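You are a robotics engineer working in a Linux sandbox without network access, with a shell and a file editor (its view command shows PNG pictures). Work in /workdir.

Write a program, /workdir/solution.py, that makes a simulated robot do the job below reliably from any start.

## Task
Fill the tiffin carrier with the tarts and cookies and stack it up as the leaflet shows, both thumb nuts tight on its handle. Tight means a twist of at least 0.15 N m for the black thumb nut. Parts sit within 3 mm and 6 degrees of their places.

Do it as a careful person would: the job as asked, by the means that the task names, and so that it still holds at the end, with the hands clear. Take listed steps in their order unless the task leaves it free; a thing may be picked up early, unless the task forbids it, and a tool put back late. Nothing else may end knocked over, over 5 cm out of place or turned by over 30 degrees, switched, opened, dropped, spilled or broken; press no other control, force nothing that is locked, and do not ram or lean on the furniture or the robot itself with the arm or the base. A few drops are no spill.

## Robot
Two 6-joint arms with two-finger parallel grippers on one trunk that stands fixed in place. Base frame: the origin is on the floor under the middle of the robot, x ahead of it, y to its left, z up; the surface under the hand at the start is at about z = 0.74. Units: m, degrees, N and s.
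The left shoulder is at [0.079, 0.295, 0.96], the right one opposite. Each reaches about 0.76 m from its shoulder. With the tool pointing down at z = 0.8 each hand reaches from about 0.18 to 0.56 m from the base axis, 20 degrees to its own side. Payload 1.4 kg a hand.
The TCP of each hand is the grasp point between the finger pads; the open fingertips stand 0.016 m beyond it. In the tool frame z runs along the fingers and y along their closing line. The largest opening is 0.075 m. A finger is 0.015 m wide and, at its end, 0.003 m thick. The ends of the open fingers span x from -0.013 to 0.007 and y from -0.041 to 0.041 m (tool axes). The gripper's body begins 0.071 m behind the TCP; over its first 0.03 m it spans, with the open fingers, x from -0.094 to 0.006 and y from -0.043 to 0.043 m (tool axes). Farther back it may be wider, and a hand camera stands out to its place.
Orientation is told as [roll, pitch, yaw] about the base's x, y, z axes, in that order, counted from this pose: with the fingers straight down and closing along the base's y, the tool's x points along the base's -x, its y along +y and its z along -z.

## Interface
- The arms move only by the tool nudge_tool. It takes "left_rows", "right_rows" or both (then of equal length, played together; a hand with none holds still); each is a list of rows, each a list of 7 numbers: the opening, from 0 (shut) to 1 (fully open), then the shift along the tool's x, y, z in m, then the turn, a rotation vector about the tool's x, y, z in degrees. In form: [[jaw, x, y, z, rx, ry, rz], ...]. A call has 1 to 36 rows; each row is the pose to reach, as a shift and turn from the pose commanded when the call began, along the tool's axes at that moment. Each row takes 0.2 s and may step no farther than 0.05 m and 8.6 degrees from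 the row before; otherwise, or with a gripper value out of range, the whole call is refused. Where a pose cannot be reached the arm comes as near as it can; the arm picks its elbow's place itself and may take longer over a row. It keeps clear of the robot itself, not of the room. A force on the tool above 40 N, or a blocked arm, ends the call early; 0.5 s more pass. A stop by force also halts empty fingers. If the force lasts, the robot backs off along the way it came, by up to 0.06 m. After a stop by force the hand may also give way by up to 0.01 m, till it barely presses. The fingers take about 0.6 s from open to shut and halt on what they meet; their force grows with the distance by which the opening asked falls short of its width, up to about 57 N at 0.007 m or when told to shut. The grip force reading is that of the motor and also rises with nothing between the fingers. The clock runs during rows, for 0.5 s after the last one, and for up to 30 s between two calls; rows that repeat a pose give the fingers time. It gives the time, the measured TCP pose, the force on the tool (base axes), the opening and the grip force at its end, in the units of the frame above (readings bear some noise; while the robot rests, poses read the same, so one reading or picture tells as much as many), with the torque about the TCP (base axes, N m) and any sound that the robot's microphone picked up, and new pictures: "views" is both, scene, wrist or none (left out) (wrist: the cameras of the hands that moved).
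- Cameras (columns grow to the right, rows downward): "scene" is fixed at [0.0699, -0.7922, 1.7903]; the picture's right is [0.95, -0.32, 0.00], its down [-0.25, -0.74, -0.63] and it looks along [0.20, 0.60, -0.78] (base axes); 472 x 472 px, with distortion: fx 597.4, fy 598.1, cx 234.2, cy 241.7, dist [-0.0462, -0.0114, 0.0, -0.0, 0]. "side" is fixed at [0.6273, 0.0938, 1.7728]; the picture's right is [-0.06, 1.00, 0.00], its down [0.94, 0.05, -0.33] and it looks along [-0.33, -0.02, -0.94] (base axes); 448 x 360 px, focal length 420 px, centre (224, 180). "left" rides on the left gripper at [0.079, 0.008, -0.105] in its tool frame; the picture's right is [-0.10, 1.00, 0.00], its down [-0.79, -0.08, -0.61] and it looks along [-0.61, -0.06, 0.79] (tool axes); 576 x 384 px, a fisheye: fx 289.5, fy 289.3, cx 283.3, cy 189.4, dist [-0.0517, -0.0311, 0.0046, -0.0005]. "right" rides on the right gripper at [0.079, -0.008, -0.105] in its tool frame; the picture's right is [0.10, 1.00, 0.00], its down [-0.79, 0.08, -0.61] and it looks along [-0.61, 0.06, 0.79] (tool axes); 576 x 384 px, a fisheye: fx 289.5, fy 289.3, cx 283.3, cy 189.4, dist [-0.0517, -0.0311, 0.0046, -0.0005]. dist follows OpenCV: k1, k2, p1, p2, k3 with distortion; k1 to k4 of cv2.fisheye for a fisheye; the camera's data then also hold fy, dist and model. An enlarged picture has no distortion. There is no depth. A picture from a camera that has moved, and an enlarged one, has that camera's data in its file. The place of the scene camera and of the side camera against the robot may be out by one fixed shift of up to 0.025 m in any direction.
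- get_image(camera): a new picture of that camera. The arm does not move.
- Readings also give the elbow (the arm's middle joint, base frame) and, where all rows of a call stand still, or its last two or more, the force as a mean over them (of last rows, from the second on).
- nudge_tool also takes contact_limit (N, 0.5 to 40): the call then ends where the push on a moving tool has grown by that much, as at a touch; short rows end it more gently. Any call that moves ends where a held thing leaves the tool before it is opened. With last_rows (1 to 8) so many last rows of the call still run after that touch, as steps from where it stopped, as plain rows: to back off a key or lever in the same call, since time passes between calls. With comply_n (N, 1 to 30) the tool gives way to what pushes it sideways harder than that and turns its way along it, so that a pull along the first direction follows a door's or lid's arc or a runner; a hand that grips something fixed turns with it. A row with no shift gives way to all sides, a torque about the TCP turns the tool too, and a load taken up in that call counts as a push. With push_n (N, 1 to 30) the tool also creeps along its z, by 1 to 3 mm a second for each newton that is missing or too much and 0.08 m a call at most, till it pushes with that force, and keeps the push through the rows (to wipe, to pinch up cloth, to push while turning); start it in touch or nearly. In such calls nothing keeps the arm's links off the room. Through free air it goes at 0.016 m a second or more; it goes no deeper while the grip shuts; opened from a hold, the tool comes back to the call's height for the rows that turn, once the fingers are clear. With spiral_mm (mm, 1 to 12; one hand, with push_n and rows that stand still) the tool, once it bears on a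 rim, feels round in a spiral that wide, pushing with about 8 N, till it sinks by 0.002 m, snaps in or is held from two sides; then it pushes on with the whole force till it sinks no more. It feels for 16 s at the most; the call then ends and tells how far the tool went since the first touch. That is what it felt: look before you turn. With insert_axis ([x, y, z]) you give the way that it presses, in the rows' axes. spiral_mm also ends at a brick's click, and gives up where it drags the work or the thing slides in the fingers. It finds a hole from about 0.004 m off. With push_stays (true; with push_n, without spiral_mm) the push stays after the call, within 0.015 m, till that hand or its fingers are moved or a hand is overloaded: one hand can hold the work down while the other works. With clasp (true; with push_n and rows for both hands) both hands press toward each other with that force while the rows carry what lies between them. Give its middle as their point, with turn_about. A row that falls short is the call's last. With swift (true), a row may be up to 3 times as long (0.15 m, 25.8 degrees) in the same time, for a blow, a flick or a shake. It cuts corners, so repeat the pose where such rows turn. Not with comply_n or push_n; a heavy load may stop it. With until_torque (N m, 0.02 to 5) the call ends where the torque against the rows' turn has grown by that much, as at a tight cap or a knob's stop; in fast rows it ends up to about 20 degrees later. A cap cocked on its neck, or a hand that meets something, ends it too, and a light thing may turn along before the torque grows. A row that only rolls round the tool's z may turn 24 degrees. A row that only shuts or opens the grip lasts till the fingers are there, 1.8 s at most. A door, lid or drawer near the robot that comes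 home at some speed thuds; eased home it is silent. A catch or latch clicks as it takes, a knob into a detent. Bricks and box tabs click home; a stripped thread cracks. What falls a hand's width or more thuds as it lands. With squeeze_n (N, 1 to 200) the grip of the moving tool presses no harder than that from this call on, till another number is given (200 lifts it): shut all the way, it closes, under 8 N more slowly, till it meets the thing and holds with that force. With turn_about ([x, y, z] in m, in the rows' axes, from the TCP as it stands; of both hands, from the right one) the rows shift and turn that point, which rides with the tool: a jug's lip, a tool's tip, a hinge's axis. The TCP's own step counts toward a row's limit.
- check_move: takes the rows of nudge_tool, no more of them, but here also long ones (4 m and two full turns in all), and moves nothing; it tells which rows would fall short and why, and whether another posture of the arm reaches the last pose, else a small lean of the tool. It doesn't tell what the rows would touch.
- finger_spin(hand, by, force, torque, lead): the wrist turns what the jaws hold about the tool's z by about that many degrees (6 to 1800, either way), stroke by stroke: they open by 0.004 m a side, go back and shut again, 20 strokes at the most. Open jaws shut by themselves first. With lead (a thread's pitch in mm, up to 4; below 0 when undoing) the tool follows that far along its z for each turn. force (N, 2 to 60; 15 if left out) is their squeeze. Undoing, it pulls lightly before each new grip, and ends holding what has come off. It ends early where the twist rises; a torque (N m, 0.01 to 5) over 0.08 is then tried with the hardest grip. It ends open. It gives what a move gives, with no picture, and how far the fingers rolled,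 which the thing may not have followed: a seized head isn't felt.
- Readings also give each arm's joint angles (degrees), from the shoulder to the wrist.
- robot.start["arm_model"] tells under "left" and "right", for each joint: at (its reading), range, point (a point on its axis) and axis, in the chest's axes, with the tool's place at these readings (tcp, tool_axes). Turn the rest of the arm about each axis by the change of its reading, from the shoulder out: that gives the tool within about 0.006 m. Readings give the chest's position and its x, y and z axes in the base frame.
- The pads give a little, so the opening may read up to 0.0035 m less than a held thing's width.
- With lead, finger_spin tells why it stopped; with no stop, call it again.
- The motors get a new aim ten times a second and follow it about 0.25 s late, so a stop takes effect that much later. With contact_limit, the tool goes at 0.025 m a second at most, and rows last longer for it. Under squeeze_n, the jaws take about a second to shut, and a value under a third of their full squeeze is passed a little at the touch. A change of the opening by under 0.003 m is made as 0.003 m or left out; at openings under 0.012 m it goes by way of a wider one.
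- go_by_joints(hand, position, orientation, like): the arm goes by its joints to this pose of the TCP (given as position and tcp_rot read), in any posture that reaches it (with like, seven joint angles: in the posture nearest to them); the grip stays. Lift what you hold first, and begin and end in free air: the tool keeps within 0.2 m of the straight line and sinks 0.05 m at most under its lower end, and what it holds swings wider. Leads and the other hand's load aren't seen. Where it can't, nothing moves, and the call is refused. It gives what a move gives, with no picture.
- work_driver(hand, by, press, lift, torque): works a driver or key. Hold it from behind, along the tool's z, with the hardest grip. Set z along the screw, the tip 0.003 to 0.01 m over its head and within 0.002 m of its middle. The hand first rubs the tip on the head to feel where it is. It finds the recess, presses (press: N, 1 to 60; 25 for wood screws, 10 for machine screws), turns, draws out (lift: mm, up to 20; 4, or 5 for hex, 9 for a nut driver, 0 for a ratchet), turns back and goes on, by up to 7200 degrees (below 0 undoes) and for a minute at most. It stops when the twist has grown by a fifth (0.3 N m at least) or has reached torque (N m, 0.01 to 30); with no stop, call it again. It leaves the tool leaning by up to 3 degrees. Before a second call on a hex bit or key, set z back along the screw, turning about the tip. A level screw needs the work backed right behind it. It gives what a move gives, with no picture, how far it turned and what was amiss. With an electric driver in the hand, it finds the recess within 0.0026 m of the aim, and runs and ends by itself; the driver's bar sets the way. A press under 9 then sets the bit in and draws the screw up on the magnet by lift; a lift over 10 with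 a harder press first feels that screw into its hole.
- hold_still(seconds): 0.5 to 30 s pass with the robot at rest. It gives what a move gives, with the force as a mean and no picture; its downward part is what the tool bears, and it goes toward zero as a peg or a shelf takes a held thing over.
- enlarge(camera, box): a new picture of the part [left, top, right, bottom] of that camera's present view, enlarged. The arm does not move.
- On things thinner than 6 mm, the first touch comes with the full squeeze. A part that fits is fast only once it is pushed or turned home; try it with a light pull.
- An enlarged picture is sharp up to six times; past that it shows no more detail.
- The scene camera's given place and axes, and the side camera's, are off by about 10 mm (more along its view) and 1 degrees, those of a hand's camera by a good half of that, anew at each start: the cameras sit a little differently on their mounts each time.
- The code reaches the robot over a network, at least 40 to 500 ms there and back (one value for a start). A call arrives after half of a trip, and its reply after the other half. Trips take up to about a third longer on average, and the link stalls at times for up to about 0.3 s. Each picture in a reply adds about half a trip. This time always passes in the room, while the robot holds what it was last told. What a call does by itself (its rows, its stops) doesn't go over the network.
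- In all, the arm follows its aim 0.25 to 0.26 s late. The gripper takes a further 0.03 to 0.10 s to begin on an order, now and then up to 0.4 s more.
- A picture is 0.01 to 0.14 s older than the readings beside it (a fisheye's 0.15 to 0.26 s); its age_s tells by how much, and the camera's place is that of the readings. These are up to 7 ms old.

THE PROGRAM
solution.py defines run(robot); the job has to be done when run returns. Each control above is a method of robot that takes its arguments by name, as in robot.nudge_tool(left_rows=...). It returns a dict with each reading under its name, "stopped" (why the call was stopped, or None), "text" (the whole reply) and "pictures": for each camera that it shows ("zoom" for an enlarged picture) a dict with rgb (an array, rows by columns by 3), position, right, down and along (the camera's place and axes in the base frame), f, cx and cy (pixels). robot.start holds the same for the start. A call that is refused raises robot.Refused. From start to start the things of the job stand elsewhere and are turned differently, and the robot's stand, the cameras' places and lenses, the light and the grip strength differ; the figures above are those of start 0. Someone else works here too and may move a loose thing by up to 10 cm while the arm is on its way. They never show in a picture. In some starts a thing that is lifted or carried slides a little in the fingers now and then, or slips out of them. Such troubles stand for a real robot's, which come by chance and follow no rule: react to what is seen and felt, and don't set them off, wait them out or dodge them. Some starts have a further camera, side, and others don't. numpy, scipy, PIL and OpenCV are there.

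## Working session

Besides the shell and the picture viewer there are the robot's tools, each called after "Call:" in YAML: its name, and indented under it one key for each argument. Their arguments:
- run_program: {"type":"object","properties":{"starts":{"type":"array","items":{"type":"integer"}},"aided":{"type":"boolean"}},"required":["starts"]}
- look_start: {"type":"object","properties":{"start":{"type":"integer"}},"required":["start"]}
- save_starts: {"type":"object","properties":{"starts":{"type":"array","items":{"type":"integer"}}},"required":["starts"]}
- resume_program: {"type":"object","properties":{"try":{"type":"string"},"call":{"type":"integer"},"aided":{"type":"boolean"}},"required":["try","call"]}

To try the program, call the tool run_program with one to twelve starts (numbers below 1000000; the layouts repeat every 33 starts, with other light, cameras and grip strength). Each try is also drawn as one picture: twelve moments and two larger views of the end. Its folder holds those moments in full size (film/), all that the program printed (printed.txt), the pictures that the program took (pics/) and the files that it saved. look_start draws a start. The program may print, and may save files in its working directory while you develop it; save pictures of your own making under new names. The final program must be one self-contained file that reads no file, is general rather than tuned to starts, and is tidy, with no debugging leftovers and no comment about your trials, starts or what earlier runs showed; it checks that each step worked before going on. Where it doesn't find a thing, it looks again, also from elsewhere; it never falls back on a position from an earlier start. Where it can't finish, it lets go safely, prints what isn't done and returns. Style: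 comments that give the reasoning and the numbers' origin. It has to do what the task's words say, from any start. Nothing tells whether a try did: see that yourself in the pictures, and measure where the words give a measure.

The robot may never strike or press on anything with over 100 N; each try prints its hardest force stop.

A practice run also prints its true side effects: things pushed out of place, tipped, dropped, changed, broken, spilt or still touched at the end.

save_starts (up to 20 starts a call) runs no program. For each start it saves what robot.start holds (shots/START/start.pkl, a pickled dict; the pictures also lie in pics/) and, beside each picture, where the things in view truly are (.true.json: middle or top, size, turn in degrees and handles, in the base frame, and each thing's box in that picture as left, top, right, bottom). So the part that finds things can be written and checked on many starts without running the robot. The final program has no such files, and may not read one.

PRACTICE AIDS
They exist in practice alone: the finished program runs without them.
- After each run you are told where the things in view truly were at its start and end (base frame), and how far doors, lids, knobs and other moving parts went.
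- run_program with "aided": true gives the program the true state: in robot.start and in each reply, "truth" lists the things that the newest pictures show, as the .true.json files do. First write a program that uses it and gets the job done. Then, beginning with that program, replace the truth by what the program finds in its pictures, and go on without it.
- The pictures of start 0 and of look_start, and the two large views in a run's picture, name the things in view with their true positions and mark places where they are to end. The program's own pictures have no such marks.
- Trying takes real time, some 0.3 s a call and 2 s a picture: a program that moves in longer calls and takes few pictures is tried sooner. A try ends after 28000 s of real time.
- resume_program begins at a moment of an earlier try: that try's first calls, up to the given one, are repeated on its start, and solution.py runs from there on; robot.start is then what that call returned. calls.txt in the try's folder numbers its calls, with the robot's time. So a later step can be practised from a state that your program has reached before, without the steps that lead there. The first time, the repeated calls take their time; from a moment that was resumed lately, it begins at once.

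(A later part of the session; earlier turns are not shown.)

```bash
cd /workdir; cat src/f_find.py
```

```text
# ---------------------------------------------------------------------------------------------
# Finding the parts. Nearly all of them are upright drums, so each picture is laid on a grid over
# the table and searched for their outlines: the far half of the top rim and the near half of the foot.
# ---------------------------------------------------------------------------------------------
CELL = 2 * MM
GRID_X, GRID_Y = np.arange(0.10, 0.86, CELL), np.arange(-0.56, 0.66, CELL)  # a little more than the hands reach
GROUND = grid(GRID_X, GRID_Y).reshape(len(GRID_X), len(GRID_Y), 2)
# Radius, and the heights of the foot and of the rim (mm). A pastry may stand on the table or on the board.
DRUMS = {"tier": [(55, 30, 30)], "disc": [(56, 2, 6)], "small": [(14, 2, 14), (14, 10, 22), (11.6, 6, 16)],
         "eye": [(9, 2, 6)]}


def ground(height):
    return np.dstack([GROUND, np.full(GROUND.shape[:2], TABLE + height)])


def cell_of(points):
    cells = np.round((np.asarray(points)[..., :2] - GROUND[0, 0]) / CELL).astype(int)
    return tuple(np.moveaxis(np.clip(cells, 0, np.array(GROUND.shape[:2]) - 1), -1, 0))


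def sees_well(view, points):
    """Shown, and from no more than 55 degrees off the vertical."""
    return view.shows(points) & (unit(view.eye - points)[..., 2] > 0.57)


# Log colour as redness, blueness (both against green) and brightness.
TINT = np.array([[1, 0, 1 / 3], [-1, -1, 1 / 3], [0, 1, 1 / 3]], np.float32)

# The parts' tints against the table, as measured in the hands' pictures.
TINTS = {"green": (-0.21, -0.18, -0.3), "yellow": (0.11, -0.39, -0.2), "pink": (0.28, 0.04, -0.1), "lid": (-0.28, 0.33, -0.1),
         "pineapple": (0.28, -0.66, -0.3), "chocolate": (0.18, -0.09, -0.7), "cashew": (0.33, -0.42, -0.3), "nut": (0.01, 0.01, -0.9)}
TIERS, PASTRIES = ("green", "yellow", "pink"), ("pineapple", "chocolate", "cashew")


def find_table_tint(arm, views):
    """Colours are judged against the bare table, which fills most of the middle of the room's picture."""
    points = ground(0)[::5, ::5].reshape(-1, 3)
    points = points[(abs(points[:, :2] - [0.5, 0.05]) < [0.2, 0.3]).all(1)]
    tints = np.concatenate([v.sample(v.log, v.project(points))[sees_well(v, points)] for v in views if v.arm is arm]) @ TINT
    usual = norm(tints[:, :2] - np.median(tints[:, :2], 0)) < 0.1
    arm.table_tint = np.median(tints[usual], 0)


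def tint_at(view, points):
    return view.sample(view.log, view.project(points)) @ TINT - view.arm.table_tint


def tint_of(views, points):
    """The middling tint of these points in the views that show them, or None."""
    tints = np.concatenate([tint_at(v, points)[sees_well(v, points)] for v in views])
    return np.median(tints, 0) if len(tints) >= len(points) / 3 else None


def ring(xy, radius, height, count=24):
    a = np.arange(count) * 2 * np.pi / count
    return np.c_[xy[0] + radius * np.cos(a), xy[1] + radius * np.sin(a), np.full(count, TABLE + height)]


def ground_edges(view, height):
    """For 8 directions across an edge, how clearly each cell lies on one at this height; and where that is seen."""
    points = ground(height)
    pixels, seen = view.project(points), sees_well(view, points)
    per_x, per_y = (d[seen] for d in np.gradient(pixels, axis=(0, 1)))
    column, row = np.round(pixels[seen]).astype(int).T
    maps, edges = view.edge_map(1.0), np.zeros((8, *seen.shape), np.float32)
    for k in range(8):
        tangent = per_y * math.cos(k * np.pi / 8) - per_x * math.sin(k * np.pi / 8)
        edges[k][seen] = maps[np.round(np.arctan2(tangent[:, 0], -tangent[:, 1]) * 8 / np.pi).astype(int) % 8, row, column]
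    return edges, seen.astype(np.float32)


def drum_scores(view, families):
    """For each family of drums and each cell: how much of such an outline shows there, and how much could."""
    levels = {z: ground_edges(view, z * MM) for z in {z for drums in families.values() for drum in drums for z in drum[1:]}}
    scores = {}
    for family, drums in families.items():
        found = []
        for radius, foot, rim in drums:
            count = 16 if radius < 20 else 48
            total = seen = 0
            for a in np.arange(count) * 2 * np.pi / count:
                out = np.array([math.cos(a), math.sin(a)])
                far, k = (GROUND - view.eye[:2]) @ out > 0, round(a * 8 / np.pi) % 8
                slide = tuple(np.round(-out * radius * MM / CELL).astype(int))
                total += np.where(far, np.roll(levels[rim][0][k], slide, (0, 1)), np.roll(levels[foot][0][k], slide, (0, 1))) / count
                seen += np.roll(levels[rim][1], slide, (0, 1)) / count
            found.append(total)
        scores[family] = np.max(found, 0), seen
    return scores


def joint_scores(views, families):
    each = [drum_scores(view, families) for view in views]
    return {f: sum(s[f][0] * s[f][1] for s in each) / (sum(s[f][1] ** 2 for s in each) + 0.2) for f in families}


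def peaks(score, apart, least):
    """The places and heights of a map's summits, the highest first."""
    score, found = score.copy(), []
    while score.max() > least and len(found) < 60:
        i, j = np.unravel_index(score.argmax(), score.shape)
        found.append((GROUND[i, j], score[i, j]))
        cv2.circle(score, (int(j), int(i)), round(apart / CELL), 0, -1)
    return found


def coloured_parts(views, scores, least):
    """Where the tiers and the lid are: for each, the best outline of its size that has its hue all round."""
    found = {}
    for family, names, radius, height in (("tier", TIERS, 54.5, 22), ("disc", ["lid"], 42, 4)):
        for xy, _ in peaks(scores[family], 60 * MM, least):
            points = ring(xy, radius * MM, height * MM)
            tints = np.concatenate([tint_at(v, points)[sees_well(v, points), :2] for v in views])
            for name in names:
                alike = (unit(tints) @ unit(np.array(TINTS[name][:2])) > 0.95) & (norm(tints) > 0.1)
                if alike.sum() > 0.5 * max(len(tints), len(points)):
                    found.setdefault(name, xy)
    return found


# How far the joints' readings (degrees) and the tool's place are off as a rule; the wrist is the worst.
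ERROR_SPREAD = np.array([1.0, 1.0, 1.0, 3.5, 2.5, 2.5, 4 * MM, 4 * MM, 4 * MM])


def camera_motion(view):
    """How the camera moves (six numbers) with each of its arm's nine errors, these in units of their spread."""
    arm, errors, columns = view.arm, view.arm.errors, []
    for change in np.diag(ERROR_SPREAD) / 100:
        arm.set_errors(errors + change)
        columns.append(gap(view.T, arm.pose_at(view.angles) @ arm.mount) * 100)
    arm.set_errors(errors)
    return np.array(columns).T


def set_errors(arms, views, errors):
    for arm, own in zip(arms, errors.reshape(-1, 9)):
        arm.set_errors(own * ERROR_SPREAD)
    for view in views:
        view.T = view.arm.pose_at(view.angles) @ view.arm.mount


def landmarks(view):
    """Rows of pixel, height and kind for the drums that this one view shows beyond doubt."""
    scores = {family: total / np.maximum(seen, 0.85) for family, (total, seen) in drum_scores(view, DRUMS).items()}
    rows = []
    for name, xy in coloured_parts([view], scores, 0.42).items():
        rows.append((*xy, TABLE + (4 if name == "lid" else 30) * MM, 1 + list(TINTS).index(name)))
        scores["small"][norm(GROUND - xy) < 85 * MM] = 0
    rows += [(*xy, TABLE + 11 * MM, 0) for xy, _ in peaks(scores["small"], 24 * MM, 0.6)]
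    rows = np.array(rows).reshape(-1, 4)
    return np.c_[view.project(rows[:, :3]), rows[:, 2:]]


def align_views(arms, views):
    """Find the arms' errors as those with which all views put the landmarks in the same places."""
    for arm in arms:
        find_table_tint(arm, views)
    marks = [landmarks(view) for view in views]
    owner = np.concatenate([np.full(len(m), k) for k, m in enumerate(marks)])
    kind = np.concatenate(marks)[:, 3]
    pairs = (owner[:, None] != owner) & (kind[:, None] == kind)
    side = np.array([arms.index(views[k].arm) for k in owner])

    def places():
        points, motions = [], []
        for view, m in zip(views, marks):
            P, way, motion = view.on_level(m[:, :2], m[:, 2:3]), view.rays(m[:, :2]), camera_motion(view).T
            d = motion[:, :3] + np.cross(np.radians(motion[:, 3:]), (P - view.eye)[:, None])
            d = d[..., :2] - d[..., 2:] * (way[:, :2] / way[:, 2:])[:, None]  # back along the ray to its level
            points.append(P[:, :2])
            motions.append(np.kron(np.eye(2)[arms.index(view.arm)], d.transpose(0, 2, 1)))
        return np.concatenate(points), np.concatenate(motions)

    def anneal(P, J, base, errors, allowed, widths):
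        """Near landmarks are taken for the same one, ever more strictly, and drawn together."""
        for width in widths:
            now = P + J @ (errors - base)
            near = np.exp(-0.5 * (norm(now[:, None] - now) / width) ** 2) * allowed
            i, j = np.nonzero(near > 0.02)
            weight = np.sqrt(near[i, j] / (near.sum(1)[i] + 1))[:, None] / (0.5 * width + MM)
            A, b = ((J[i] - J[j]) * weight[..., None]).reshape(-1, 18), ((now[j] - now[i]) * weight).ravel()
            errors = errors + np.linalg.solve(A.T @ A + np.eye(18), A.T @ b - errors)
        return near.sum() - errors @ errors / 2, errors

    errors, (P, J) = np.zeros(18), places()
    for k in range(2):
        starts = [errors + np.kron(np.eye(2)[k], [0, 0, 0, a, b, 0, 0, 0, 0]) for a in span(1.5, 0.75) for b in span(1.5, 1.5)]
        own = pairs & (side[:, None] == k) & (side == k)
        errors[9 * k:9 * k + 9] = max((anneal(P, J, 0, e, own, np.geomspace(18, 5, 10) * MM) for e in starts),
                                      key=lambda found: found[0])[1][9 * k:9 * k + 9]
    for widths in (np.geomspace(14, 5, 10), np.full(5, 4.0)):
        set_errors(arms, views, errors)
        errors = anneal(*places(), errors, errors, pairs, widths * MM)[1]
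    set_errors(arms, views, errors)


def adjust(arms, views, things):
    """Refine the arms' errors and the things' places together, on all the edges in all the views."""
    rest = 18 + 6 * len(things)
    outlines = [(n, k, outline) for n, thing in enumerate(things) for view, outline in thing.outlines(good_views(thing, views))
                for k in [views.index(view)]]
    # Tall parts stand level on the table. A pastry may be on the board or lean on it. Each view has a little play of its own.
    loose = [[50 * MM, 50 * MM, *((5 * MM, 5, 5) if t.kind == "pastry" else (0.1 * MM, 0.05, 0.05)), 20] for t in things]
    spread = np.r_[np.ones(18), np.ravel(loose), np.tile([0.7 * MM] * 3 + [0.15] * 3, len(views))]
    x = np.zeros(len(spread))
    x[:18] = np.concatenate([arm.errors / ERROR_SPREAD for arm in arms])
    first = [thing.T for thing in things]
    for reach in (4, 4, 3, 3, 2.5, 2, 2, 1.5):
        H, g = np.diag(1 / spread ** 2), -x / spread ** 2
        motions = [camera_motion(view) for view in views]
        for n, k, outline in outlines:
            thing, view = things[n], views[k]
            A, b, _ = edge_equations(view, thing.T, outline, pos(thing.T), reach * MM)
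            lever = np.cross(np.eye(3), pos(thing.T) - view.eye).T * math.radians(1)
            own = -np.c_[A[:, :3], A[:, 3:] + A[:, :3] @ lever]  # the camera's move is the thing's, reversed
            A = np.c_[own @ motions[k], A, own]
            columns = np.r_[9 * arms.index(view.arm) + np.arange(9), 18 + 6 * n + np.arange(6), rest + 6 * k + np.arange(6)]
            H[np.ix_(columns, columns)] += A.T @ A / 4
            g[columns] += A.T @ b / 4
        x += np.linalg.solve(H, g)
        set_errors(arms, views, x[:18])
        for view, d in zip(views, x[rest:].reshape(-1, 6)):
            view.T = nudged(view.T, d)
        for thing, T, d in zip(things, first, x[18:rest].reshape(-1, 6)):
            thing.T = nudged(T, d)


def good_views(thing, views, most=14):
    corners = thing.corners()
    shown = [(sees_well(v, corners).mean() / norm(v.eye - thing.middle), v) for v in views if sees_well(v, corners).mean() > 0.4]
    return [v for _, v in sorted(shown, key=lambda s: -s[0])[:most]]


def standing(name, kind, xy, views, yaws=range(0, 180, 15), shape=None):
    """The part that stands on the table near xy, turned the way that suits its edges best, and its score."""
    steps = grid(span(4 * MM, 2 * MM), span(4 * MM, 2 * MM), [0], [0], [0], span(7.5, 2.5))
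    best = Thing(name, kind, flat([*xy, TABLE]), shape), 0.0
    for yaw in yaws:
        thing = Thing(name, kind, flat([*xy, TABLE], yaw), shape)
        for d, score in search(thing.T, thing.outlines(good_views(thing, views, 4)), pos(thing.T), steps, 1.2 * MM, keep=1):
            if score > best[1]:
                best = thing.at(nudged(thing.T, d)), score
    return best


def share(views, height, test):
    """For each cell, the share of the views in which its tint at this height passes the test."""
    points = ground(height)
    seen = np.array([sees_well(v, points) for v in views])
    return (np.array([test(tint_at(v, points)) for v in views]) & seen).sum(0) / np.maximum(seen.sum(0), 1).astype(np.float32)


def disc(radius):
    return cv2.getStructuringElement(cv2.MORPH_ELLIPSE, (2 * round(radius / CELL) + 1,) * 2)


def is_grey(tint):
    """The bare table, in light or shade, and steel."""
    return (norm(tint[..., :2]) < 0.09) & (tint[..., 2] > -0.55)


def is_wood(tint):
    return (tint[..., 0] > 0.12) & (tint[..., 1] < -0.6 * tint[..., 0]) & (tint[..., 1] > -2 * tint[..., 0])


def find_handles(views, eye_scores, free):
    """The handle has two eyes 132 mm apart and, between them and 50 mm up, a grip of brown wood."""
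    brown = share(views, 50 * MM, lambda tint: tint[..., 0] > 0.1)
    brown = cv2.blur(cv2.morphologyEx(brown, cv2.MORPH_TOPHAT, disc(20 * MM)), (5, 5))  # wide stretches of wood drop out
    eye_scores = cv2.dilate(eye_scores, disc(CELL))
    yaws = np.arange(0, 180, 3)
    slides = np.round(np.c_[np.cos(np.radians(yaws)), np.sin(np.radians(yaws))] * ROD_X / CELL).astype(int)
    pairs = np.array([np.roll(eye_scores, d, (0, 1)) * np.roll(eye_scores, -d, (0, 1)) for d in slides])
    return [standing("handle", "handle", xy, views, [yaws[pairs.argmax(0)[cell_of(xy)]]])
            for xy, _ in peaks(np.sqrt(pairs.max(0)) * brown * free, 20 * MM, 0.1)[:12]]


def top_tint(views, xy):
    return tint_of(views, np.r_[ring(xy, 9 * MM, 14 * MM), ring(xy, 4 * MM, 14 * MM, 8)])


def footprint(things, grow):
    mask = np.zeros(GROUND.shape[:2], np.uint8)
    for thing in things:
        cv2.fillConvexPoly(mask, cv2.convexHull(np.stack(cell_of(thing.balls())[::-1], -1).astype(np.int32)), 1)
    return cv2.dilate(mask, disc(grow)) > 0


def find_things(views, wanted, known=()):
    """The parts that these aligned views show on the table: the wanted large ones, and all small ones."""
    scores = joint_scores(views, DRUMS)
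    for family in scores:
        scores[family][footprint(known, 3 * MM)] = 0
    things = [standing(name, "lid" if name == "lid" else "tier", xy, views)[0]
              for name, xy in coloured_parts(views, scores, 0.3).items() if name in wanted]
    # The true base and handle score about 0.48, their best look-alikes about 0.3.
    if "base" in wanted:
        steel = cv2.blur(share(views, BASE_HEIGHT, is_grey), (30, 30)) > 0.8
        places = peaks(scores["disc"] * steel * ~footprint(things, 0), 50 * MM, 0.2)[:6]
        things += best_of([standing("base", "base", xy, views) for xy, _ in places], 0.36)
    if "handle" in wanted:
        things += best_of(find_handles(views, scores["eye"], ~footprint([*things, *known], 0)), 0.36)
    # A small part stands by itself on the table or the board, unlike a print on a carton or a label.
    floor = share(views, 0, lambda tint: is_grey(tint) | is_wood(tint))
    solid = np.concatenate([t.balls() for t in (*things, *known)] + [np.zeros((1, 4))])
    for xy, score in peaks(scores["small"], 22 * MM, 0.48):
        tint = top_tint(views, xy)
        alone = floor[cell_of(ring(xy, 26 * MM, 0))].mean() > 0.5 and (norm(solid[:, :2] - xy) - solid[:, 3]).min() > 8 * MM
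        if tint is not None and alone and not is_grey(tint):
            misfit, name = min((norm((tint - TINTS[n]) * [1, 1, 0.25]), n) for n in (*PASTRIES, "nut"))
            things.append(Thing(name, "nut" if name == "nut" else "pastry", flat([*xy, TABLE + (0 if name == "nut" else 3 * MM)])))
            things[-1].doubt = misfit + max(0.65 - score, 0)
    return things


def find_again(carrier, top, views):
    """The carrier, stacked up to top, at its last place or as far from it as a person would move it."""
    near = norm(GROUND - pos(carrier.T)[:2]) < 0.15
    score = joint_scores(views, {"carrier": [(56, 2, round(top / MM))]})["carrier"] * near
    places = [pos(carrier.T)[:2]] + [xy for xy, _ in peaks(score, 30 * MM, 0.2)[:3]]
    return best_of([standing("base", "base", xy, views, shape=carrier.shape) for xy in places], 0.3)


def best_of(scored, least):
    return [thing for thing, score in sorted(scored, key=lambda s: -s[1])[:1] if score > least]


def columns(mask, height, ball):
    """Balls over the top and the sides of a prism with this footprint."""
    step = round(1.5 * ball / CELL)
    inner = cv2.erode(mask.astype(np.uint8), disc(ball))
    side = GROUND[(inner > cv2.erode(inner, disc(CELL)))][::2]
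    rows = [np.c_[xy, np.full((len(xy), 2), [TABLE + z, ball])]
            for xy, z in [(GROUND[::step, ::step][inner[::step, ::step] > 0], height - ball)]
            + [(side, z) for z in np.arange(height - ball, 0, -1.5 * ball)]]
    return np.concatenate(rows)


def find_clutter(views, things):
    """Balls that fill the board and whatever else stands about, and the cells where the table is bare."""
    own = footprint(things, 12 * MM)
    wood = cv2.morphologyEx((share(views, BOARD_HEIGHT, is_wood) > 0.5).astype(np.uint8), cv2.MORPH_OPEN, disc(25 * MM))
    pieces, labels = cv2.connectedComponents(wood)
    board = np.zeros_like(wood)
    for label in range(1, pieces):
        cells = np.argwhere(labels == label)
        if norm(GROUND[tuple(cells.T)].mean(0) - np.mean([pos(t.T)[:2] for t in things if t.kind == "pastry"], 0)) < 0.2:
            cv2.fillConvexPoly(board, cv2.boxPoints(cv2.minAreaRect(cells[:, ::-1].astype(np.float32))).round().astype(np.int32), 1)
    # The dark label printer, 70 mm high with a white label on it, is the only tall thing among the parts.
    open_table = ~footprint(things, 30 * MM) & (GROUND[..., 0] > 0.27)  # nearer, the views may show the robot's dark stand

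    def dark(tint):
        mask = (tint[..., 2] < -0.55) & (tint[..., 0] < 0.03) & open_table
        return cv2.morphologyEx(mask.astype(np.uint8), cv2.MORPH_CLOSE, disc(45 * MM)) > 0

    tall = cv2.morphologyEx(((share(views, 40 * MM, dark) > 0.7) & ~own).astype(np.uint8), cv2.MORPH_OPEN, disc(25 * MM))
    # Between the parts' own places there is surely table, and neither its edge nor the leaflet.
    between = np.zeros_like(wood)
    cv2.fillConvexPoly(between, cv2.convexHull(np.argwhere(own)[:, ::-1].astype(np.int32)), 1)
    bare = (between > 0) & (board == 0) & (cv2.dilate(tall, disc(20 * MM)) == 0)
    return np.r_[columns(board, BOARD_HEIGHT, 4 * MM), columns(tall, 70 * MM, 6 * MM)], board > 0, bare


def resting(thing, floor):
    """The thing, let down or raised till it touches this floor."""
    balls = thing.balls()
    return thing.at(raised(thing.T, floor - (balls[:, 2] - balls[:, 3]).min()))


# Circles on a small part (radius, z, and the surface's normal there, outward and upward) and each
# kind's hue on them: its underside, its wall, the rim of its top and the middle of its top.
PATCHES = (7, 0, 0, -1), (13.9, 7, 1, -0.14), (11, 19, 0.4, 1), (1.5, 20.3, 0, 1)
HUES = {"pineapple": ((0.15, -0.9), (0.15, -0.9), (0.24, -0.64), (0.55, -0.81)), "chocolate": ((0.27, -0.11),) * 4,
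        "cashew": ((0.85, -0.03), (0.85, -0.03), (0.36, -0.49), (0.36, -0.49)), "nut": ((0.0, 0.0),) * 4}


def likeness(thing, views):
    """How unlike its best name the thing's colours are (0 is a match, 0.5 another colour), and that name."""
    a = np.arange(32) * np.pi / 16
    out, misfits = np.c_[np.cos(a), np.sin(a), 0 * a], {name: [] for name in HUES if (name == "nut") == (thing.kind == "nut")}
    scale = thing.shape.high / SHAPES["pastry"].high
    for k, (radius, z, outward, upward) in enumerate(PATCHES):
        points, normals = apply(thing.T, (radius * out + z * UP) * scale * MM), unit(outward * out + upward * UP) @ thing.T[:3, :3].T
        hues = np.concatenate([tint_at(v, points)[v.shows(points) & (dot(normals, unit(v.eye - points)) > 0.3), :2] for v in views])
        for name in misfits if len(hues) > 3 else ():
            misfits[name].append(norm(np.median(hues, 0) - HUES[name][k]) / (norm(HUES[name][k]) + 0.3))
    return min((np.mean(found or 1.0), name) for name, found in misfits.items())


def examine(thing, views, floor, others=()):
    """How a small part near thing's place lies: upright, leaning, on its side or upside down.

    Gives the part as seen, a score (0.6 for a true part, under 0.3 for anything else) and its lead over any other way up.
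    """
    tries, middle = [], thing.middle
    steps = grid(span(12 * MM, MM), span(12 * MM, MM), span(4 * MM, 4 * MM), [0], [0], [0])
    for tilt, ways in ((0, 1), (26, 8), (82, 16), (155, 6), (180, 1)):
        for yaw in np.arange(ways) * 360 / ways:
            guess = resting(thing.at(flat(middle, yaw) @ turn(y=tilt) @ shift(*-thing.shape.middle)), floor)
            for d, score in search(guess.T, guess.outlines(views, others), middle, steps, 0.7 * MM, keep=1):
                guess = guess.at(nudged(guess.T, d))
                tries.append((score + (tilt in (0, 180)) - 0.3 * likeness(guess, views)[0], guess))
    fits = []
    for _, guess in sorted(tries, key=lambda t: -t[0])[:9]:
        guess.T, support = fit(guess, views, [4 * MM] * 3 + [8] * 3, others)
        misfit, guess.name = likeness(guess, views)
        fits.append((support - 0.6 * misfit, guess))
    score, best = max(fits, key=lambda f: f[0])
    return best, score, score - max([s for s, other in fits if other.T[:3, 2] @ best.T[:3, 2] < 0.8], default=0.0)
```

```bash
cd /workdir; cat src/g_room.py src/h_plan.py
```

```text
# ---------------------------------------------------------------------------------------------
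# What stands where, and the ways through it.
# ---------------------------------------------------------------------------------------------
# The robot's own body, as check_move keeps clear of it: a beam that ends at x = 0.165 and z = 0.85, and a
# column under each shoulder.
BODY = np.concatenate([np.c_[centres, np.full(len(centres), radius)] for centres, radius in (
    (grid([0.155], span(0.55, 0.012), np.arange(0.75, 0.845, 0.015)), 0.01),
    (grid(np.arange(0.03, 0.15, 0.02), span(0.56, 0.02), [0.835]), 0.015),
    (grid([0.06], [-0.3, 0.3], np.arange(0.85, 1.06, 0.03)), 0.055))])
# Where the left hand looks from (point, yaw, tilt); the right one mirrors it. Together they show each
# place within reach at least twice, over the height of the finished carrier, from postures of all kinds.
LOOKOUTS = (((0.24, 0.28, 0.96), 0, 0), ((0.25, 0.07, 0.96), -10, 0), ((0.40, 0.10, 0.96), 30, 5), ((0.48, 0.08, 1.0), -40, 25),
            ((0.40, 0.35, 0.96), -60, 0), ((0.48, 0.28, 1.02), 0, 20), ((0.48, 0.36, 0.96), 55, 15))
REST = (0.2, 0.47, 0.97), 50, 0
LARGE = (*TIERS, "lid", "handle")
# Where each part's underside comes to lie, above the base's.
LEVELS = {name: z * MM for name, z in zip((*LARGE, "nut"), (8, 38, 68, 97.6, 105.3, 111.1))}
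SURE = 0.2  # a small part's doubt stays under this unless it lies oddly


class Room:
    def __init__(self, robot):
        self.arms = [Arm(robot, side) for side in ("left", "right")]
        self.carrier = None  # the base with all that is stacked on it
        self.stacked = []  # the names of those parts
        self.filling = []  # the poses, in the carrier's frame, of the pastries in the open tier
        self.loose = []
        self.clutter, self.board, self.bare = np.zeros((0, 4)), None, None

    def other(self, arm):
        return self.arms[1 - self.arms.index(arm)]

    def things(self, but=None):
        filling = [Thing("filling", "pastry", self.carrier.T @ T) for T in self.filling]
        return [t for t in (self.carrier, *self.loose, *filling) if t and t is not but]

    def balls(self, but=None):
        return np.concatenate([BODY, self.clutter] + [t.balls() for t in self.things(but)])

    def neighbours(self, thing):
        """The things that may hide a piece of this one."""
        return [t for t in self.things(thing) if norm(t.middle - thing.middle) < t.shape.radius + thing.shape.radius + 0.06]

    def in_carrier(self, thing):
        return thing is not self.carrier and norm((thing.middle - pos(self.carrier.T))[:2]) < 50 * MM

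    def floor_under(self, thing):
        if self.in_carrier(thing) and self.stacked and self.stacked[-1] in TIERS:
            return self.carrier.T[2, 3] + LEVELS[self.stacked[-1]] + TIER_FLOOR
        return TABLE + BOARD_HEIGHT * self.board[cell_of(thing.middle)]

    @staticmethod
    def own_pose(arm, point, yaw, tilt):
        side = 1 if arm.side == "left" else -1
        return tool(np.multiply(point, [1, side, 1]), yaw * side, tilt)

    def route(self, arm, goal):
        """Go to goal: straight up, across by the joints at the least height that is clear, and straight down."""
        start, load, balls = arm.T, arm.load, self.balls(arm.load)
        hand = Gripper.at(max(arm.width, arm.opening))

        def clear(T):
            if hand.lowest(T) < TABLE + 0.02 or hand.clearance(T, near_balls(balls, pos(T))) < 0.012:
                return False
            if not load:
                return True
            there = load.at(T @ arm.held)
            under, own = balls[norm(balls[:, :2] - there.middle[:2]) < load.shape.radius + 0.015], there.balls()
            return (under[:, 2] + under[:, 3]).max(initial=TABLE) + 0.012 < (own[:, 2] - own[:, 3]).min()

        for height in np.arange(min(start[2, 3], goal[2, 3]), 1.1, 0.015):
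            up, down = ([arm.within_reach(raised(T, h)) for h in np.arange(0, max(height - T[2, 3], 0) + 0.01, 0.015)]
                        for T in (start, goal))
            a, b = arm.angles_for(up[-1]), arm.angles_for(down[-1])
            across = [arm.pose_at(angles) for angles in np.linspace(a, b, 2 + int(abs(b - a).max() / 2.5))]
            if all(map(clear, across)):
                break
        else:
            raise Failed("there is no clear way for the %s hand" % arm.side)
        if not arm.follow(up[1:] + across[1:] + down[:0:-1][1:] + [goal], rest=0, shake=True):
            raise Failed("the %s hand was stopped on its way: %s" % (arm.side, arm.reply["stopped"]))

    def go(self, arm, goal):
        """Go to goal with the other hand out of the way."""
        self.park(self.other(arm))
        d = gap(arm.T, goal)
        if norm(d[:3]) < 0.012 and norm(d[3:]) < 10:
            arm.follow([goal], rest=0, shake=True)
        else:
            self.route(arm, goal)

    def park(self, arm):
        rest = self.own_pose(arm, *REST)
        if norm(pos(rest) - pos(arm.T)) > 0.03:
            self.route(arm, rest)

    def tour(self, sway):
        """A picture from each lookout; sway shifts them all, for another look."""
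        pictures = []
        for arm in self.arms:
            arm.opening = OPEN
            for point, yaw, tilt in LOOKOUTS:
                self.go(arm, arm.within_reach(self.own_pose(arm, np.add(point, [0, 0.04 * sway, 0]), yaw + 20 * sway, tilt)))
                pictures.append((arm, arm.picture()))
        return pictures

    def first_survey(self):
        """Calibrate the cameras and the arms, and find everything."""
        pictures = []
        for sway in (0, 1, -1):
            pictures += self.tour(sway)
            for arm in self.arms:
                arm.find_mount([picture for owner, picture in pictures if owner is arm])
                arm.set_errors(np.zeros(9))
            views = [arm.view_of(picture, OPEN) for arm, picture in pictures]
            align_views(self.arms, views)
            found = find_things(views, ("base", *LARGE))
            if sum(not t.small for t in found) == 6:
                break
        sure = [t for t in found if t.doubt < SURE]
        if not any(t.name == "base" for t in sure):
            raise Failed("the carrier's base is not to be seen")
        adjust(self.arms, views, sure)
        self.carrier = next(t for t in found if t.name == "base")
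        self.clutter, self.board, self.bare = find_clutter(views, sure)
        self.take_stock([t for t in found if t is not self.carrier])

    def survey(self, sway):
        """Find again all that stands on the table."""
        views = [arm.view_of(picture, OPEN) for arm, picture in self.tour(sway)]
        top = LEVELS[(*LARGE, "nut")[min(len(self.stacked), 3)]]
        for carrier in find_again(self.carrier, top, views):
            self.carrier.T = min(carrier.T @ SYMMETRIES["base"], key=lambda T: norm(gap(T, self.carrier.T)[3:]))
        self.take_stock(find_things(views, [name for name in LARGE if name not in self.stacked], [self.carrier]))

    def take_stock(self, found):
        self.loose = found
        for thing in found:
            if thing.small:
                thing.T = flat([*pos(thing.T)[:2], self.floor_under(thing)])


# ---------------------------------------------------------------------------------------------
# Choosing the arm, the grasp and, where one move will not do, a place on the table in between.
# ---------------------------------------------------------------------------------------------
HOVER, CLOSE = 45 * MM, 14 * MM  # the heights over a grasp from which the part is looked at
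MIDDLE = np.array([0.41, 0.0])  # here both hands reach well from many sides
# A small part let go at up to 24 degrees falls upright. One that stood on its head is laid on its side first.
LEANS = {0: 0, 12: 0.7, 24: 3, 82: 25, 88: 26, 94: 28, 100: 34}
# The places of the pastries: in the middle of each of a tier's four compartments, 31.5 mm from its axis.
COMPARTMENTS = [shift(a * 22.3 * MM, b * 22.3 * MM, TIER_FLOOR) for a in SIDES for b in SIDES]


class Move:
    """An arm takes a part that stands at the pose start and sets it at end."""

    def __init__(self, cost=np.inf, arm=None, grasp=None, start=None, end=None):
        self.cost, self.arm, self.grasp, self.start, self.end = cost, arm, grasp, start, end


class Planner(Room):
    def takes(self, thing, T):
        """All the ways to take the thing at pose T, the cheapest first."""
        middle, starts, moves = thing.at(T).middle, T @ SYMMETRIES[thing.kind], []
        balls = self.balls(thing)
        balls = near_balls(balls, pos(T)) if thing.small else balls
        for arm in self.arms:
            for grasp in GRASPS[thing.kind]:
                opening = grasp.parting if self.in_carrier(thing.at(T)) and thing.small else grasp.opening
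                cost, i = best_pose(arm, starts @ grasp.T, opening, balls, HOVER, grasp.cost, middle if thing.small else None)
                if i is not None:
                    moves.append(Move(cost, arm, grasp, starts[i]))
        return sorted(moves, key=lambda move: move.cost)

    def best_move(self, thing, takes, ends, rise, extra=0.0):
        """The cheapest move to one of the poses ends, to which the thing comes down from rise above."""
        balls, best = near_balls(self.balls(thing), pos(ends[0]), 0.33), Move()
        for take in takes:
            if take.cost >= best.cost:
                break
            cost, i = best_pose(take.arm, ends @ take.grasp.T, take.grasp.parting, balls, rise, extra)
            if take.cost + cost < best.cost:
                best = Move(take.cost + cost, take.arm, take.grasp, take.start, ends[i])
        return best

    def free_places(self, thing, yaws, count):
        """Rows of cost and pose for places on the bare table with room for the thing, the nearest to the middle first."""
        free = self.bare & ~footprint([t for t in self.things(thing) if not self.in_carrier(t)], 0)
        room = cv2.distanceTransform(free.astype(np.uint8), cv2.DIST_L2, 5) * CELL
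        spots, rows = GROUND[::4, ::4][room[::4, ::4] > 0.03], []
        for yaw, cost in yaws.items():
            balls = moved_balls(turn(z=yaw), thing.shape.balls[::3])
            spare = (room[cell_of(spots[:, None] + balls[:, :2])] - balls[:, 3]).min(1)
            costs = cost + (norm(spots - MIDDLE) / 0.08) ** 2 + (np.maximum(0.035 - spare, 0) / 0.015) ** 2
            rows += [(c, flat([*xy, TABLE], yaw)) for c, xy in zip(costs[spare > 0.012], spots[spare > 0.012])]
        chosen = []
        for cost, T in sorted(rows, key=lambda row: row[0]):
            if len(chosen) < count and all(norm(gap(T, other) * [25, 25, 0, 0, 0, 0.04]) > 1 for _, other in chosen):
                chosen.append((cost, T))
        return chosen

    def move_aside(self, thing, takes, ends, rise):
        """The best move to the table, costed with the move from there to one of the poses ends."""
        poses, extra, best = SYMMETRIES[thing.kind], 0.0, Move()
        if thing.small:
            leaning = [resting(thing.at(turn(y=s * a) @ shift(*-thing.shape.middle)), 0).T for a in LEANS for s in SIDES]
            poses, extra = np.concatenate([ROUND @ T for T in leaning]), np.repeat(list(LEANS.values()), 2 * len(ROUND))
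        yaws = dict.fromkeys([0] if thing.small else range(0, 180, 30), 0.0)
        for cost, place in self.free_places(thing, yaws, 8):
            move = self.best_move(thing, takes, place @ poses, HOVER, extra)
            if move.cost < best.cost:
                move.cost += 0.1 * cost + self.best_move(thing, self.takes(thing, place), ends, rise).cost
                best = min(best, move, key=lambda m: m.cost)
        return best

    def viewpoints(self, point):
        """Arms and poses from which to look steeply down on a point: the best, then others from other sides."""
        poses = np.concatenate([shift(*point) @ ROUND @ tool([0, 0, h], 0, tilt) for h in (0.05, 0.08, 0.12) for tilt in TILTS])
        balls, extra = near_balls(self.balls(), point, 0.4), np.zeros(len(poses))
        while True:
            options = []
            for arm in self.arms:
                sight = (poses @ arm.mount)[:, :3, 3] - point
                steep = 8 * (1 - unit(sight)[:, 2]) + 10 * norm(sight)
                options.append((*best_pose(arm, poses, 2 * HOVER / 2, balls, 0.0, extra + steep, point), arm))
            cost, i, arm = min(options, key=lambda option: option[0])
            if i is None:
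                return
            yield arm, poses[i]
            extra[poses[:, :3, 1] @ poses[i, :3, 1] > 0.7] = np.inf
```

```bash
cd /workdir; cat src/i_hand.py src/j_job.py
```

```text
# ---------------------------------------------------------------------------------------------
# Picking up and setting down, each step checked by eye.
# ---------------------------------------------------------------------------------------------
SEEN = 0.35  # true fits have edges under 0.5 to 0.9 of their outline, false ones under less than 0.3


def refit(thing, view, spread, steps, others=()):
    """Fit the thing to the view (spread in mm and degrees); it stays as it was if the view doesn't bear it out."""
    T, support = fit(thing, [view], np.multiply(spread, [MM, MM, MM, 1, 1, 1]), others, steps)
    if support > SEEN:
        thing.T = T
    return support > SEEN


def level_steps(half):
    return grid(span(half, MM), span(half, MM), [0], [0], [0], [0])


class Handler(Planner):
    def refit_standing(self, thing, view):
        """Refit a part that stands where it was last seen; from another posture it seems up to 8 mm off."""
        others = self.neighbours(thing)
        if not thing.small:
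            thing.T = levelled(thing.T) if lean(thing.T) < 4 else thing.T
            return refit(thing, view, [5, 5, 4, 0.7, 0.7, 3], steps_around(view, thing.middle, 9 * MM, 9 * MM, MM, 4.5), others)
        if lean(thing.T) < 9:
            thing.T = flat([*pos(thing.T)[:2], self.floor_under(thing)], heading(thing.T[:3, 0]))
            return refit(thing, view, [5, 5, 1, 1, 1, 1], level_steps(9 * MM), others)
        return refit(thing, view, [5, 5, 1.5, 3, 3, 3], level_steps(9 * MM), others)

    def refit_carrier(self, view):
        if not self.refit_standing(self.carrier, view):
            raise Lost("the carrier is not at its place")

    def inspect(self, arm, thing):
        """Find out what a small part is and how it lies, if need be from further sides; forget it if there is none."""
        found, viewpoints = [], self.viewpoints(thing.middle)
        while arm:
            view = arm.look(thing.corners(14 * MM))
            found.append(examine(thing, [view], self.floor_under(thing), self.neighbours(thing)))
            seen, score, lead = max(found, key=lambda f: f[1] + min(f[2], 0.15))
            if score > 0.5 and lead > 0.08 or len(found) == (3 if score > 0.25 else 2):
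                break
            arm, pose = next(viewpoints, (None, None)) if len(found) > 1 else self.other_side(viewpoints, arm.T)
            if arm:
                self.go(arm, pose)
        if score > 0.3:
            thing.name, thing.T, thing.examined, thing.doubt = seen.name, seen.T, True, 0.0
            return
        self.loose.remove(thing)
        if thing.doubt < SURE:
            raise Lost("the %s is not at its place" % thing.name)

    @staticmethod
    def other_side(viewpoints, T):
        return next(((arm, pose) for arm, pose in viewpoints if pose[:3, 1] @ T[:3, 1] < 0.8), (None, None))

    def pick(self, thing, move):
        """Take the thing up. Gives False, with nothing touched, if a look calls for a new plan."""
        arm, grasp = move.arm, move.grasp
        inside = thing.small and self.in_carrier(thing)
        thing.T, arm.opening = move.start, grasp.parting if inside else grasp.opening
        self.go(arm, raised(thing.T @ grasp.T, HOVER))
        if not thing.examined:
            self.inspect(arm, thing)
            return False
        for height in (CLOSE, 0.0):
            view = arm.look(np.r_[thing.corners(10 * MM), self.carrier.corners()] if inside else thing.corners(10 * MM))
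            if inside:
                self.refit_carrier(view)
            if not self.refit_standing(thing, view):
                arm.follow([raised(arm.T, HOVER - CLOSE)])
                if not thing.small:
                    raise Lost("the %s is not at its place" % thing.name)
                thing.examined = False
                return False
            goal = raised(thing.T @ grasp.T, height)
            if not arm.follow([goal], pace=0.01, rest=0, shake=True):
                raise Failed("the hand met something over the %s" % thing.name)
            arm.settle(goal, within=1.2 * MM if height else 0.8 * MM)
        arm.grip(0, rows=4, squeeze_n=SQUEEZE.get(thing.kind, 200))
        # The pads give by up to 3.5 mm and a pastry by as much again.
        if not -(9 if thing.kind == "pastry" else 4) * MM < arm.width - grasp.width < 3 * MM:
            arm.grip(grasp.opening)
            raise Failed("the fingers did not close on the %s" % thing.name)
        arm.load, arm.held, arm.grasp, low = thing, inv(arm.T) @ thing.T, grasp, arm.T
        arm.follow([raised(low, HOVER)], pace=0.012)
        if not self.refit_load(arm, arm.look(thing.corners(8 * MM))):
            arm.follow([low], pace=0.01)
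            self.let_go(arm)
            raise Lost("the %s did not come up with the hand" % thing.name)
        return True

    def refit_load(self, arm, view):
        """Find the part in the hand, where it may have slid."""
        thing = arm.load
        spin = {"pastry": 6, "nut": 0.5}.get(thing.kind, 3)
        steps = steps_around(view, thing.middle, 6 * MM, 6 * MM, MM, 0 if thing.small else 3)
        if not refit(thing, view, [3, 3, 3, spin, spin, spin], steps, self.neighbours(thing)):
            return False
        held = inv(arm.T) @ thing.T
        if thing.small:  # its tilt is seen too roughly to steer by
            held[:3, :3] = arm.held[:3, :3]
        arm.held, thing.T = held, arm.T @ held
        return True

    def let_go(self, arm):
        """Open the fingers no wider than it takes, and rise."""
        arm.load = None
        for more in (0, 3 * MM, 6 * MM):
            arm.grip(arm.grasp.parting + more)
            if arm.width > arm.grasp.parting - 1.5 * MM:
                break
        arm.follow([raised(arm.T, HOVER)], pace=0.01, rest=0, shake=True)

    def put_down(self, arm, place):
        """Set the part in the hand on the table, having seen that the place is still bare."""
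        thing = arm.load
        self.go(arm, raised(place, HOVER) @ inv(arm.held))
        view = arm.look(np.r_[thing.corners(8 * MM), thing.at(place).corners(15 * MM)])
        self.refit_load(arm, view)
        points = ground(0)[footprint([thing.at(place)], 6 * MM)]
        for other in self.things():
            points = points[~other.shape.hides(apply(inv(other.T), points), apply(inv(other.T), view.eye))]
        points = points[view.shows(points)]
        # A part that has come there would colour over 200 square mm.
        if len(points) and (norm(tint_at(view, points)[:, :2]) > 0.2).sum() * CELL ** 2 > 200 * MM ** 2:
            self.bare = self.bare & ~footprint([thing.at(place)], 0)
            raise Lost("something lies where the %s was to go" % thing.name)
        goal = place @ inv(arm.held)
        arm.follow([raised(goal, 3 * MM)], pace=0.01, rest=0, shake=True)
        arm.settle(goal, within=MM, tries=2)
        self.let_go(arm)
        thing.T, thing.examined = place, not thing.small

    def choose(self, name):
        """The part of this name to be taken next, or else the small part most likely to have been misnamed."""
        named = [t for t in self.loose if t.name == name]
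        if named:
            return min(named, key=lambda t: (not self.in_carrier(t), not t.examined, t.doubt))
        doubtful = [t for t in self.loose if not t.examined and t.doubt > SURE / 2 and name not in LARGE]
        if not doubtful:
            raise Lost("no %s is to be seen" % name)
        return max(doubtful, key=lambda t: t.doubt)

    def fetch(self, name, places, rise):
        """Take up a part of this name so that it can go to one of these places in the carrier; gives the arm and the place."""
        for _ in range(14):
            thing = self.choose(name)
            takes = self.takes(thing, thing.T)
            ends = np.concatenate([self.carrier.T @ place @ SYMMETRIES[thing.kind] for place in places])
            move = direct = self.best_move(thing, takes, ends, rise)
            if not thing.examined and takes:
                move = direct if direct.arm else takes[0]
            elif direct.cost > 12:  # two easy moves and the trouble of the second cost about that much
                aside = self.move_aside(thing, takes, ends, rise)
                move = aside if aside.cost + 4 < direct.cost else direct
            if not move.arm:
                self.loose.remove(thing) if thing.doubt > SURE else None
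                raise Failed("no hand can bring the %s to its place" % name)
            end = move.end is not None and inv(self.carrier.T) @ move.end
            if self.pick(thing, move):
                if move is direct:
                    return move.arm, end
                self.put_down(move.arm, move.end)
        raise Failed("the %s could not be taken" % name)


# ---------------------------------------------------------------------------------------------
# The job.
# ---------------------------------------------------------------------------------------------
HOLES = {"tier": 21 * MM, "lid": 0.0, "handle": 0.0, "nut": 0.0}  # how high up on a part its holes begin
IN_PLACE = 2.2 * MM  # the task's 3 mm, less the error of a fit


def stack_on(shape, kind, T):
    return Shape(*shape.solids, *[Placed(solid, T) for solid in SHAPES[kind].solids])


class Stacker(Handler):
    def look_at_work(self, arm):
        """Find the part in the hand and the carrier in one picture, so that the arm's errors cancel between them."""
        thing = arm.load
        near = self.carrier.balls()[:, :3]
        view = arm.look(np.r_[thing.corners(6 * MM), near[near[:, 2] > thing.T[2, 3] - 0.07]])
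        if not self.refit_load(arm, view):
            raise Failed("the %s is not to be seen in the hand" % thing.name)
        self.refit_carrier(view)

    def aim(self, arm, place, height=0.0):
        """The tool pose that brings the part in the hand height over its place in the carrier."""
        return self.carrier.T @ raised(place, height) @ inv(arm.held)

    def misses(self, thing, place):
        """By how much each of the part's holes is off its rod's tip, in the carrier's frame."""
        holes = np.array([[ROD_X * s, 0, HOLES[thing.kind]] for s in ((0,) if thing.small else SIDES)])
        return apply(inv(self.carrier.T) @ thing.T, holes) - np.c_[apply(place, holes)[:, :2], np.full(len(holes), ROD_TOP)]

    def thread(self, arm, place):
        """Get the part's holes over the tips of the rods."""
        thing = arm.load
        tips = ROD_TOP - HOLES[thing.kind] - place[2, 3]
        self.go(arm, self.aim(arm, place, tips + 8 * MM))
        self.look_at_work(arm)
        for attempt in range(8):
            for _ in range(3):
                arm.follow([self.aim(arm, place, tips + 3 * MM)], pace=0.005, rest=0, shake=True)
                self.look_at_work(arm)
                if norm(self.misses(thing, place)[:, :2]).max() < 0.9 * MM:
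                    break
            # Press 5 mm past the tips, which takes 6 N. A circling that dies away finds a hole just missed.
            radius = 3 * MM if thing.small else min(attempt, 2) * MM
            start, d = arm.T, gap(thing.T, self.carrier.T @ raised(place, tips - 5 * MM))[:3]
            circles = radius * np.r_[0, 0, 0.6, np.linspace(1, 0.15, 16 if radius else 2), 0]
            arm.play_poses(start, [shift(*d * min(1, (k + 1) / 3)) @ shift(r * math.cos(1.1 * k), r * math.sin(1.1 * k)) @ start
                                   for k, r in enumerate(circles)])
            self.look_at_work(arm)
            if self.misses(thing, place)[:, 2].max() < -2.2 * MM:
                return
        raise Failed("the %s would not go onto the rods" % thing.name)

    def stack(self, name):
        """Put a tier, the lid or the handle on."""
        kind = "tier" if name in TIERS else name
        arm, place = self.fetch(name, [shift(z=LEVELS[name])], ROD_TOP - HOLES[kind] - LEVELS[name] + 0.01)
        thing = arm.load
        self.thread(arm, place)
        for _ in range(4):
            arm.follow([self.aim(arm, place, 2 * MM)], pace=0.006, contact_limit=12)
            self.look_at_work(arm)
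            if (inv(self.carrier.T) @ thing.T)[2, 3] < LEVELS[name] + 5 * MM:
                break
        arm.follow([self.aim(arm, place, -1.5 * MM)], pace=0.004)
        self.let_go(arm)
        self.check_stacked(arm, thing, place)

    def check_stacked(self, arm, thing, place):
        thing.T = self.carrier.T @ place
        view = arm.look(self.carrier.corners())
        whole = Thing("base", "base", self.carrier.T, stack_on(self.carrier.shape, thing.kind, place))
        refit(whole, view, [4, 4, 4, 0.7, 0.7, 2], steps_around(view, whole.middle, 5 * MM, 6 * MM, MM, 1.5))
        self.carrier.T, thing.T = whole.T, whole.T @ place
        refit(self.carrier, view, [1, 1, 2, 0.3, 0.3, 0.5], None, [thing])
        seen = refit(thing, view, [1, 1, 4, 2, 2, 1], grid([0], [0], span(12 * MM, MM), [0], [0], [0]), [self.carrier])
        d = gap(self.carrier.T @ place, thing.T)
        if not seen or norm(d[:3]) > 3 * MM or norm(d[3:]) > 3:
            raise Failed("the %s does not sit in its place" % thing.name)
        self.loose.remove(thing)
        self.stacked.append(thing.name)
        self.carrier.shape, self.filling = whole.shape, []

    def free_compartments(self):
        places = [raised(T, LEVELS[self.stacked[-1]]) for T in COMPARTMENTS]
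        return [T for T in places if all(norm(pos(T) - pos(other)) > 0.015 for other in self.filling)]

    def fill(self, name):
        """Put one pastry into the open tier."""
        arm, place = self.fetch(name, self.free_compartments(), 0.04)
        thing = arm.load
        self.go(arm, self.aim(arm, place, 32 * MM))
        self.look_at_work(arm)
        arm.settle(self.aim(arm, place, 32 * MM), within=1.5 * MM)
        arm.follow([self.aim(arm, place, 4 * MM)], pace=0.008, rest=0, shake=True)
        for _ in range(3):
            self.look_at_work(arm)
            miss = norm(gap(thing.T, self.carrier.T @ place)[:2])
            arm.follow([self.aim(arm, place, 0.5 * MM)], pace=0.004, rest=0, shake=True)
            arm.settle(self.aim(arm, place, 0.5 * MM), within=0.7 * MM, tries=2)
            if miss < 1.5 * MM:
                break
        self.let_go(arm)
        thing.T = self.carrier.T @ place
        view = arm.look(self.carrier.corners())
        self.refit_carrier(view)
        thing.T = self.carrier.T @ place
        if not self.refit_standing(thing, view):
            thing.examined = False
            raise Failed("the %s is not to be seen in the tier" % name)
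        if norm(gap(thing.T, self.carrier.T @ place)[:2]) < IN_PLACE:
            self.filling.append(inv(self.carrier.T) @ thing.T)
            self.loose.remove(thing)
```

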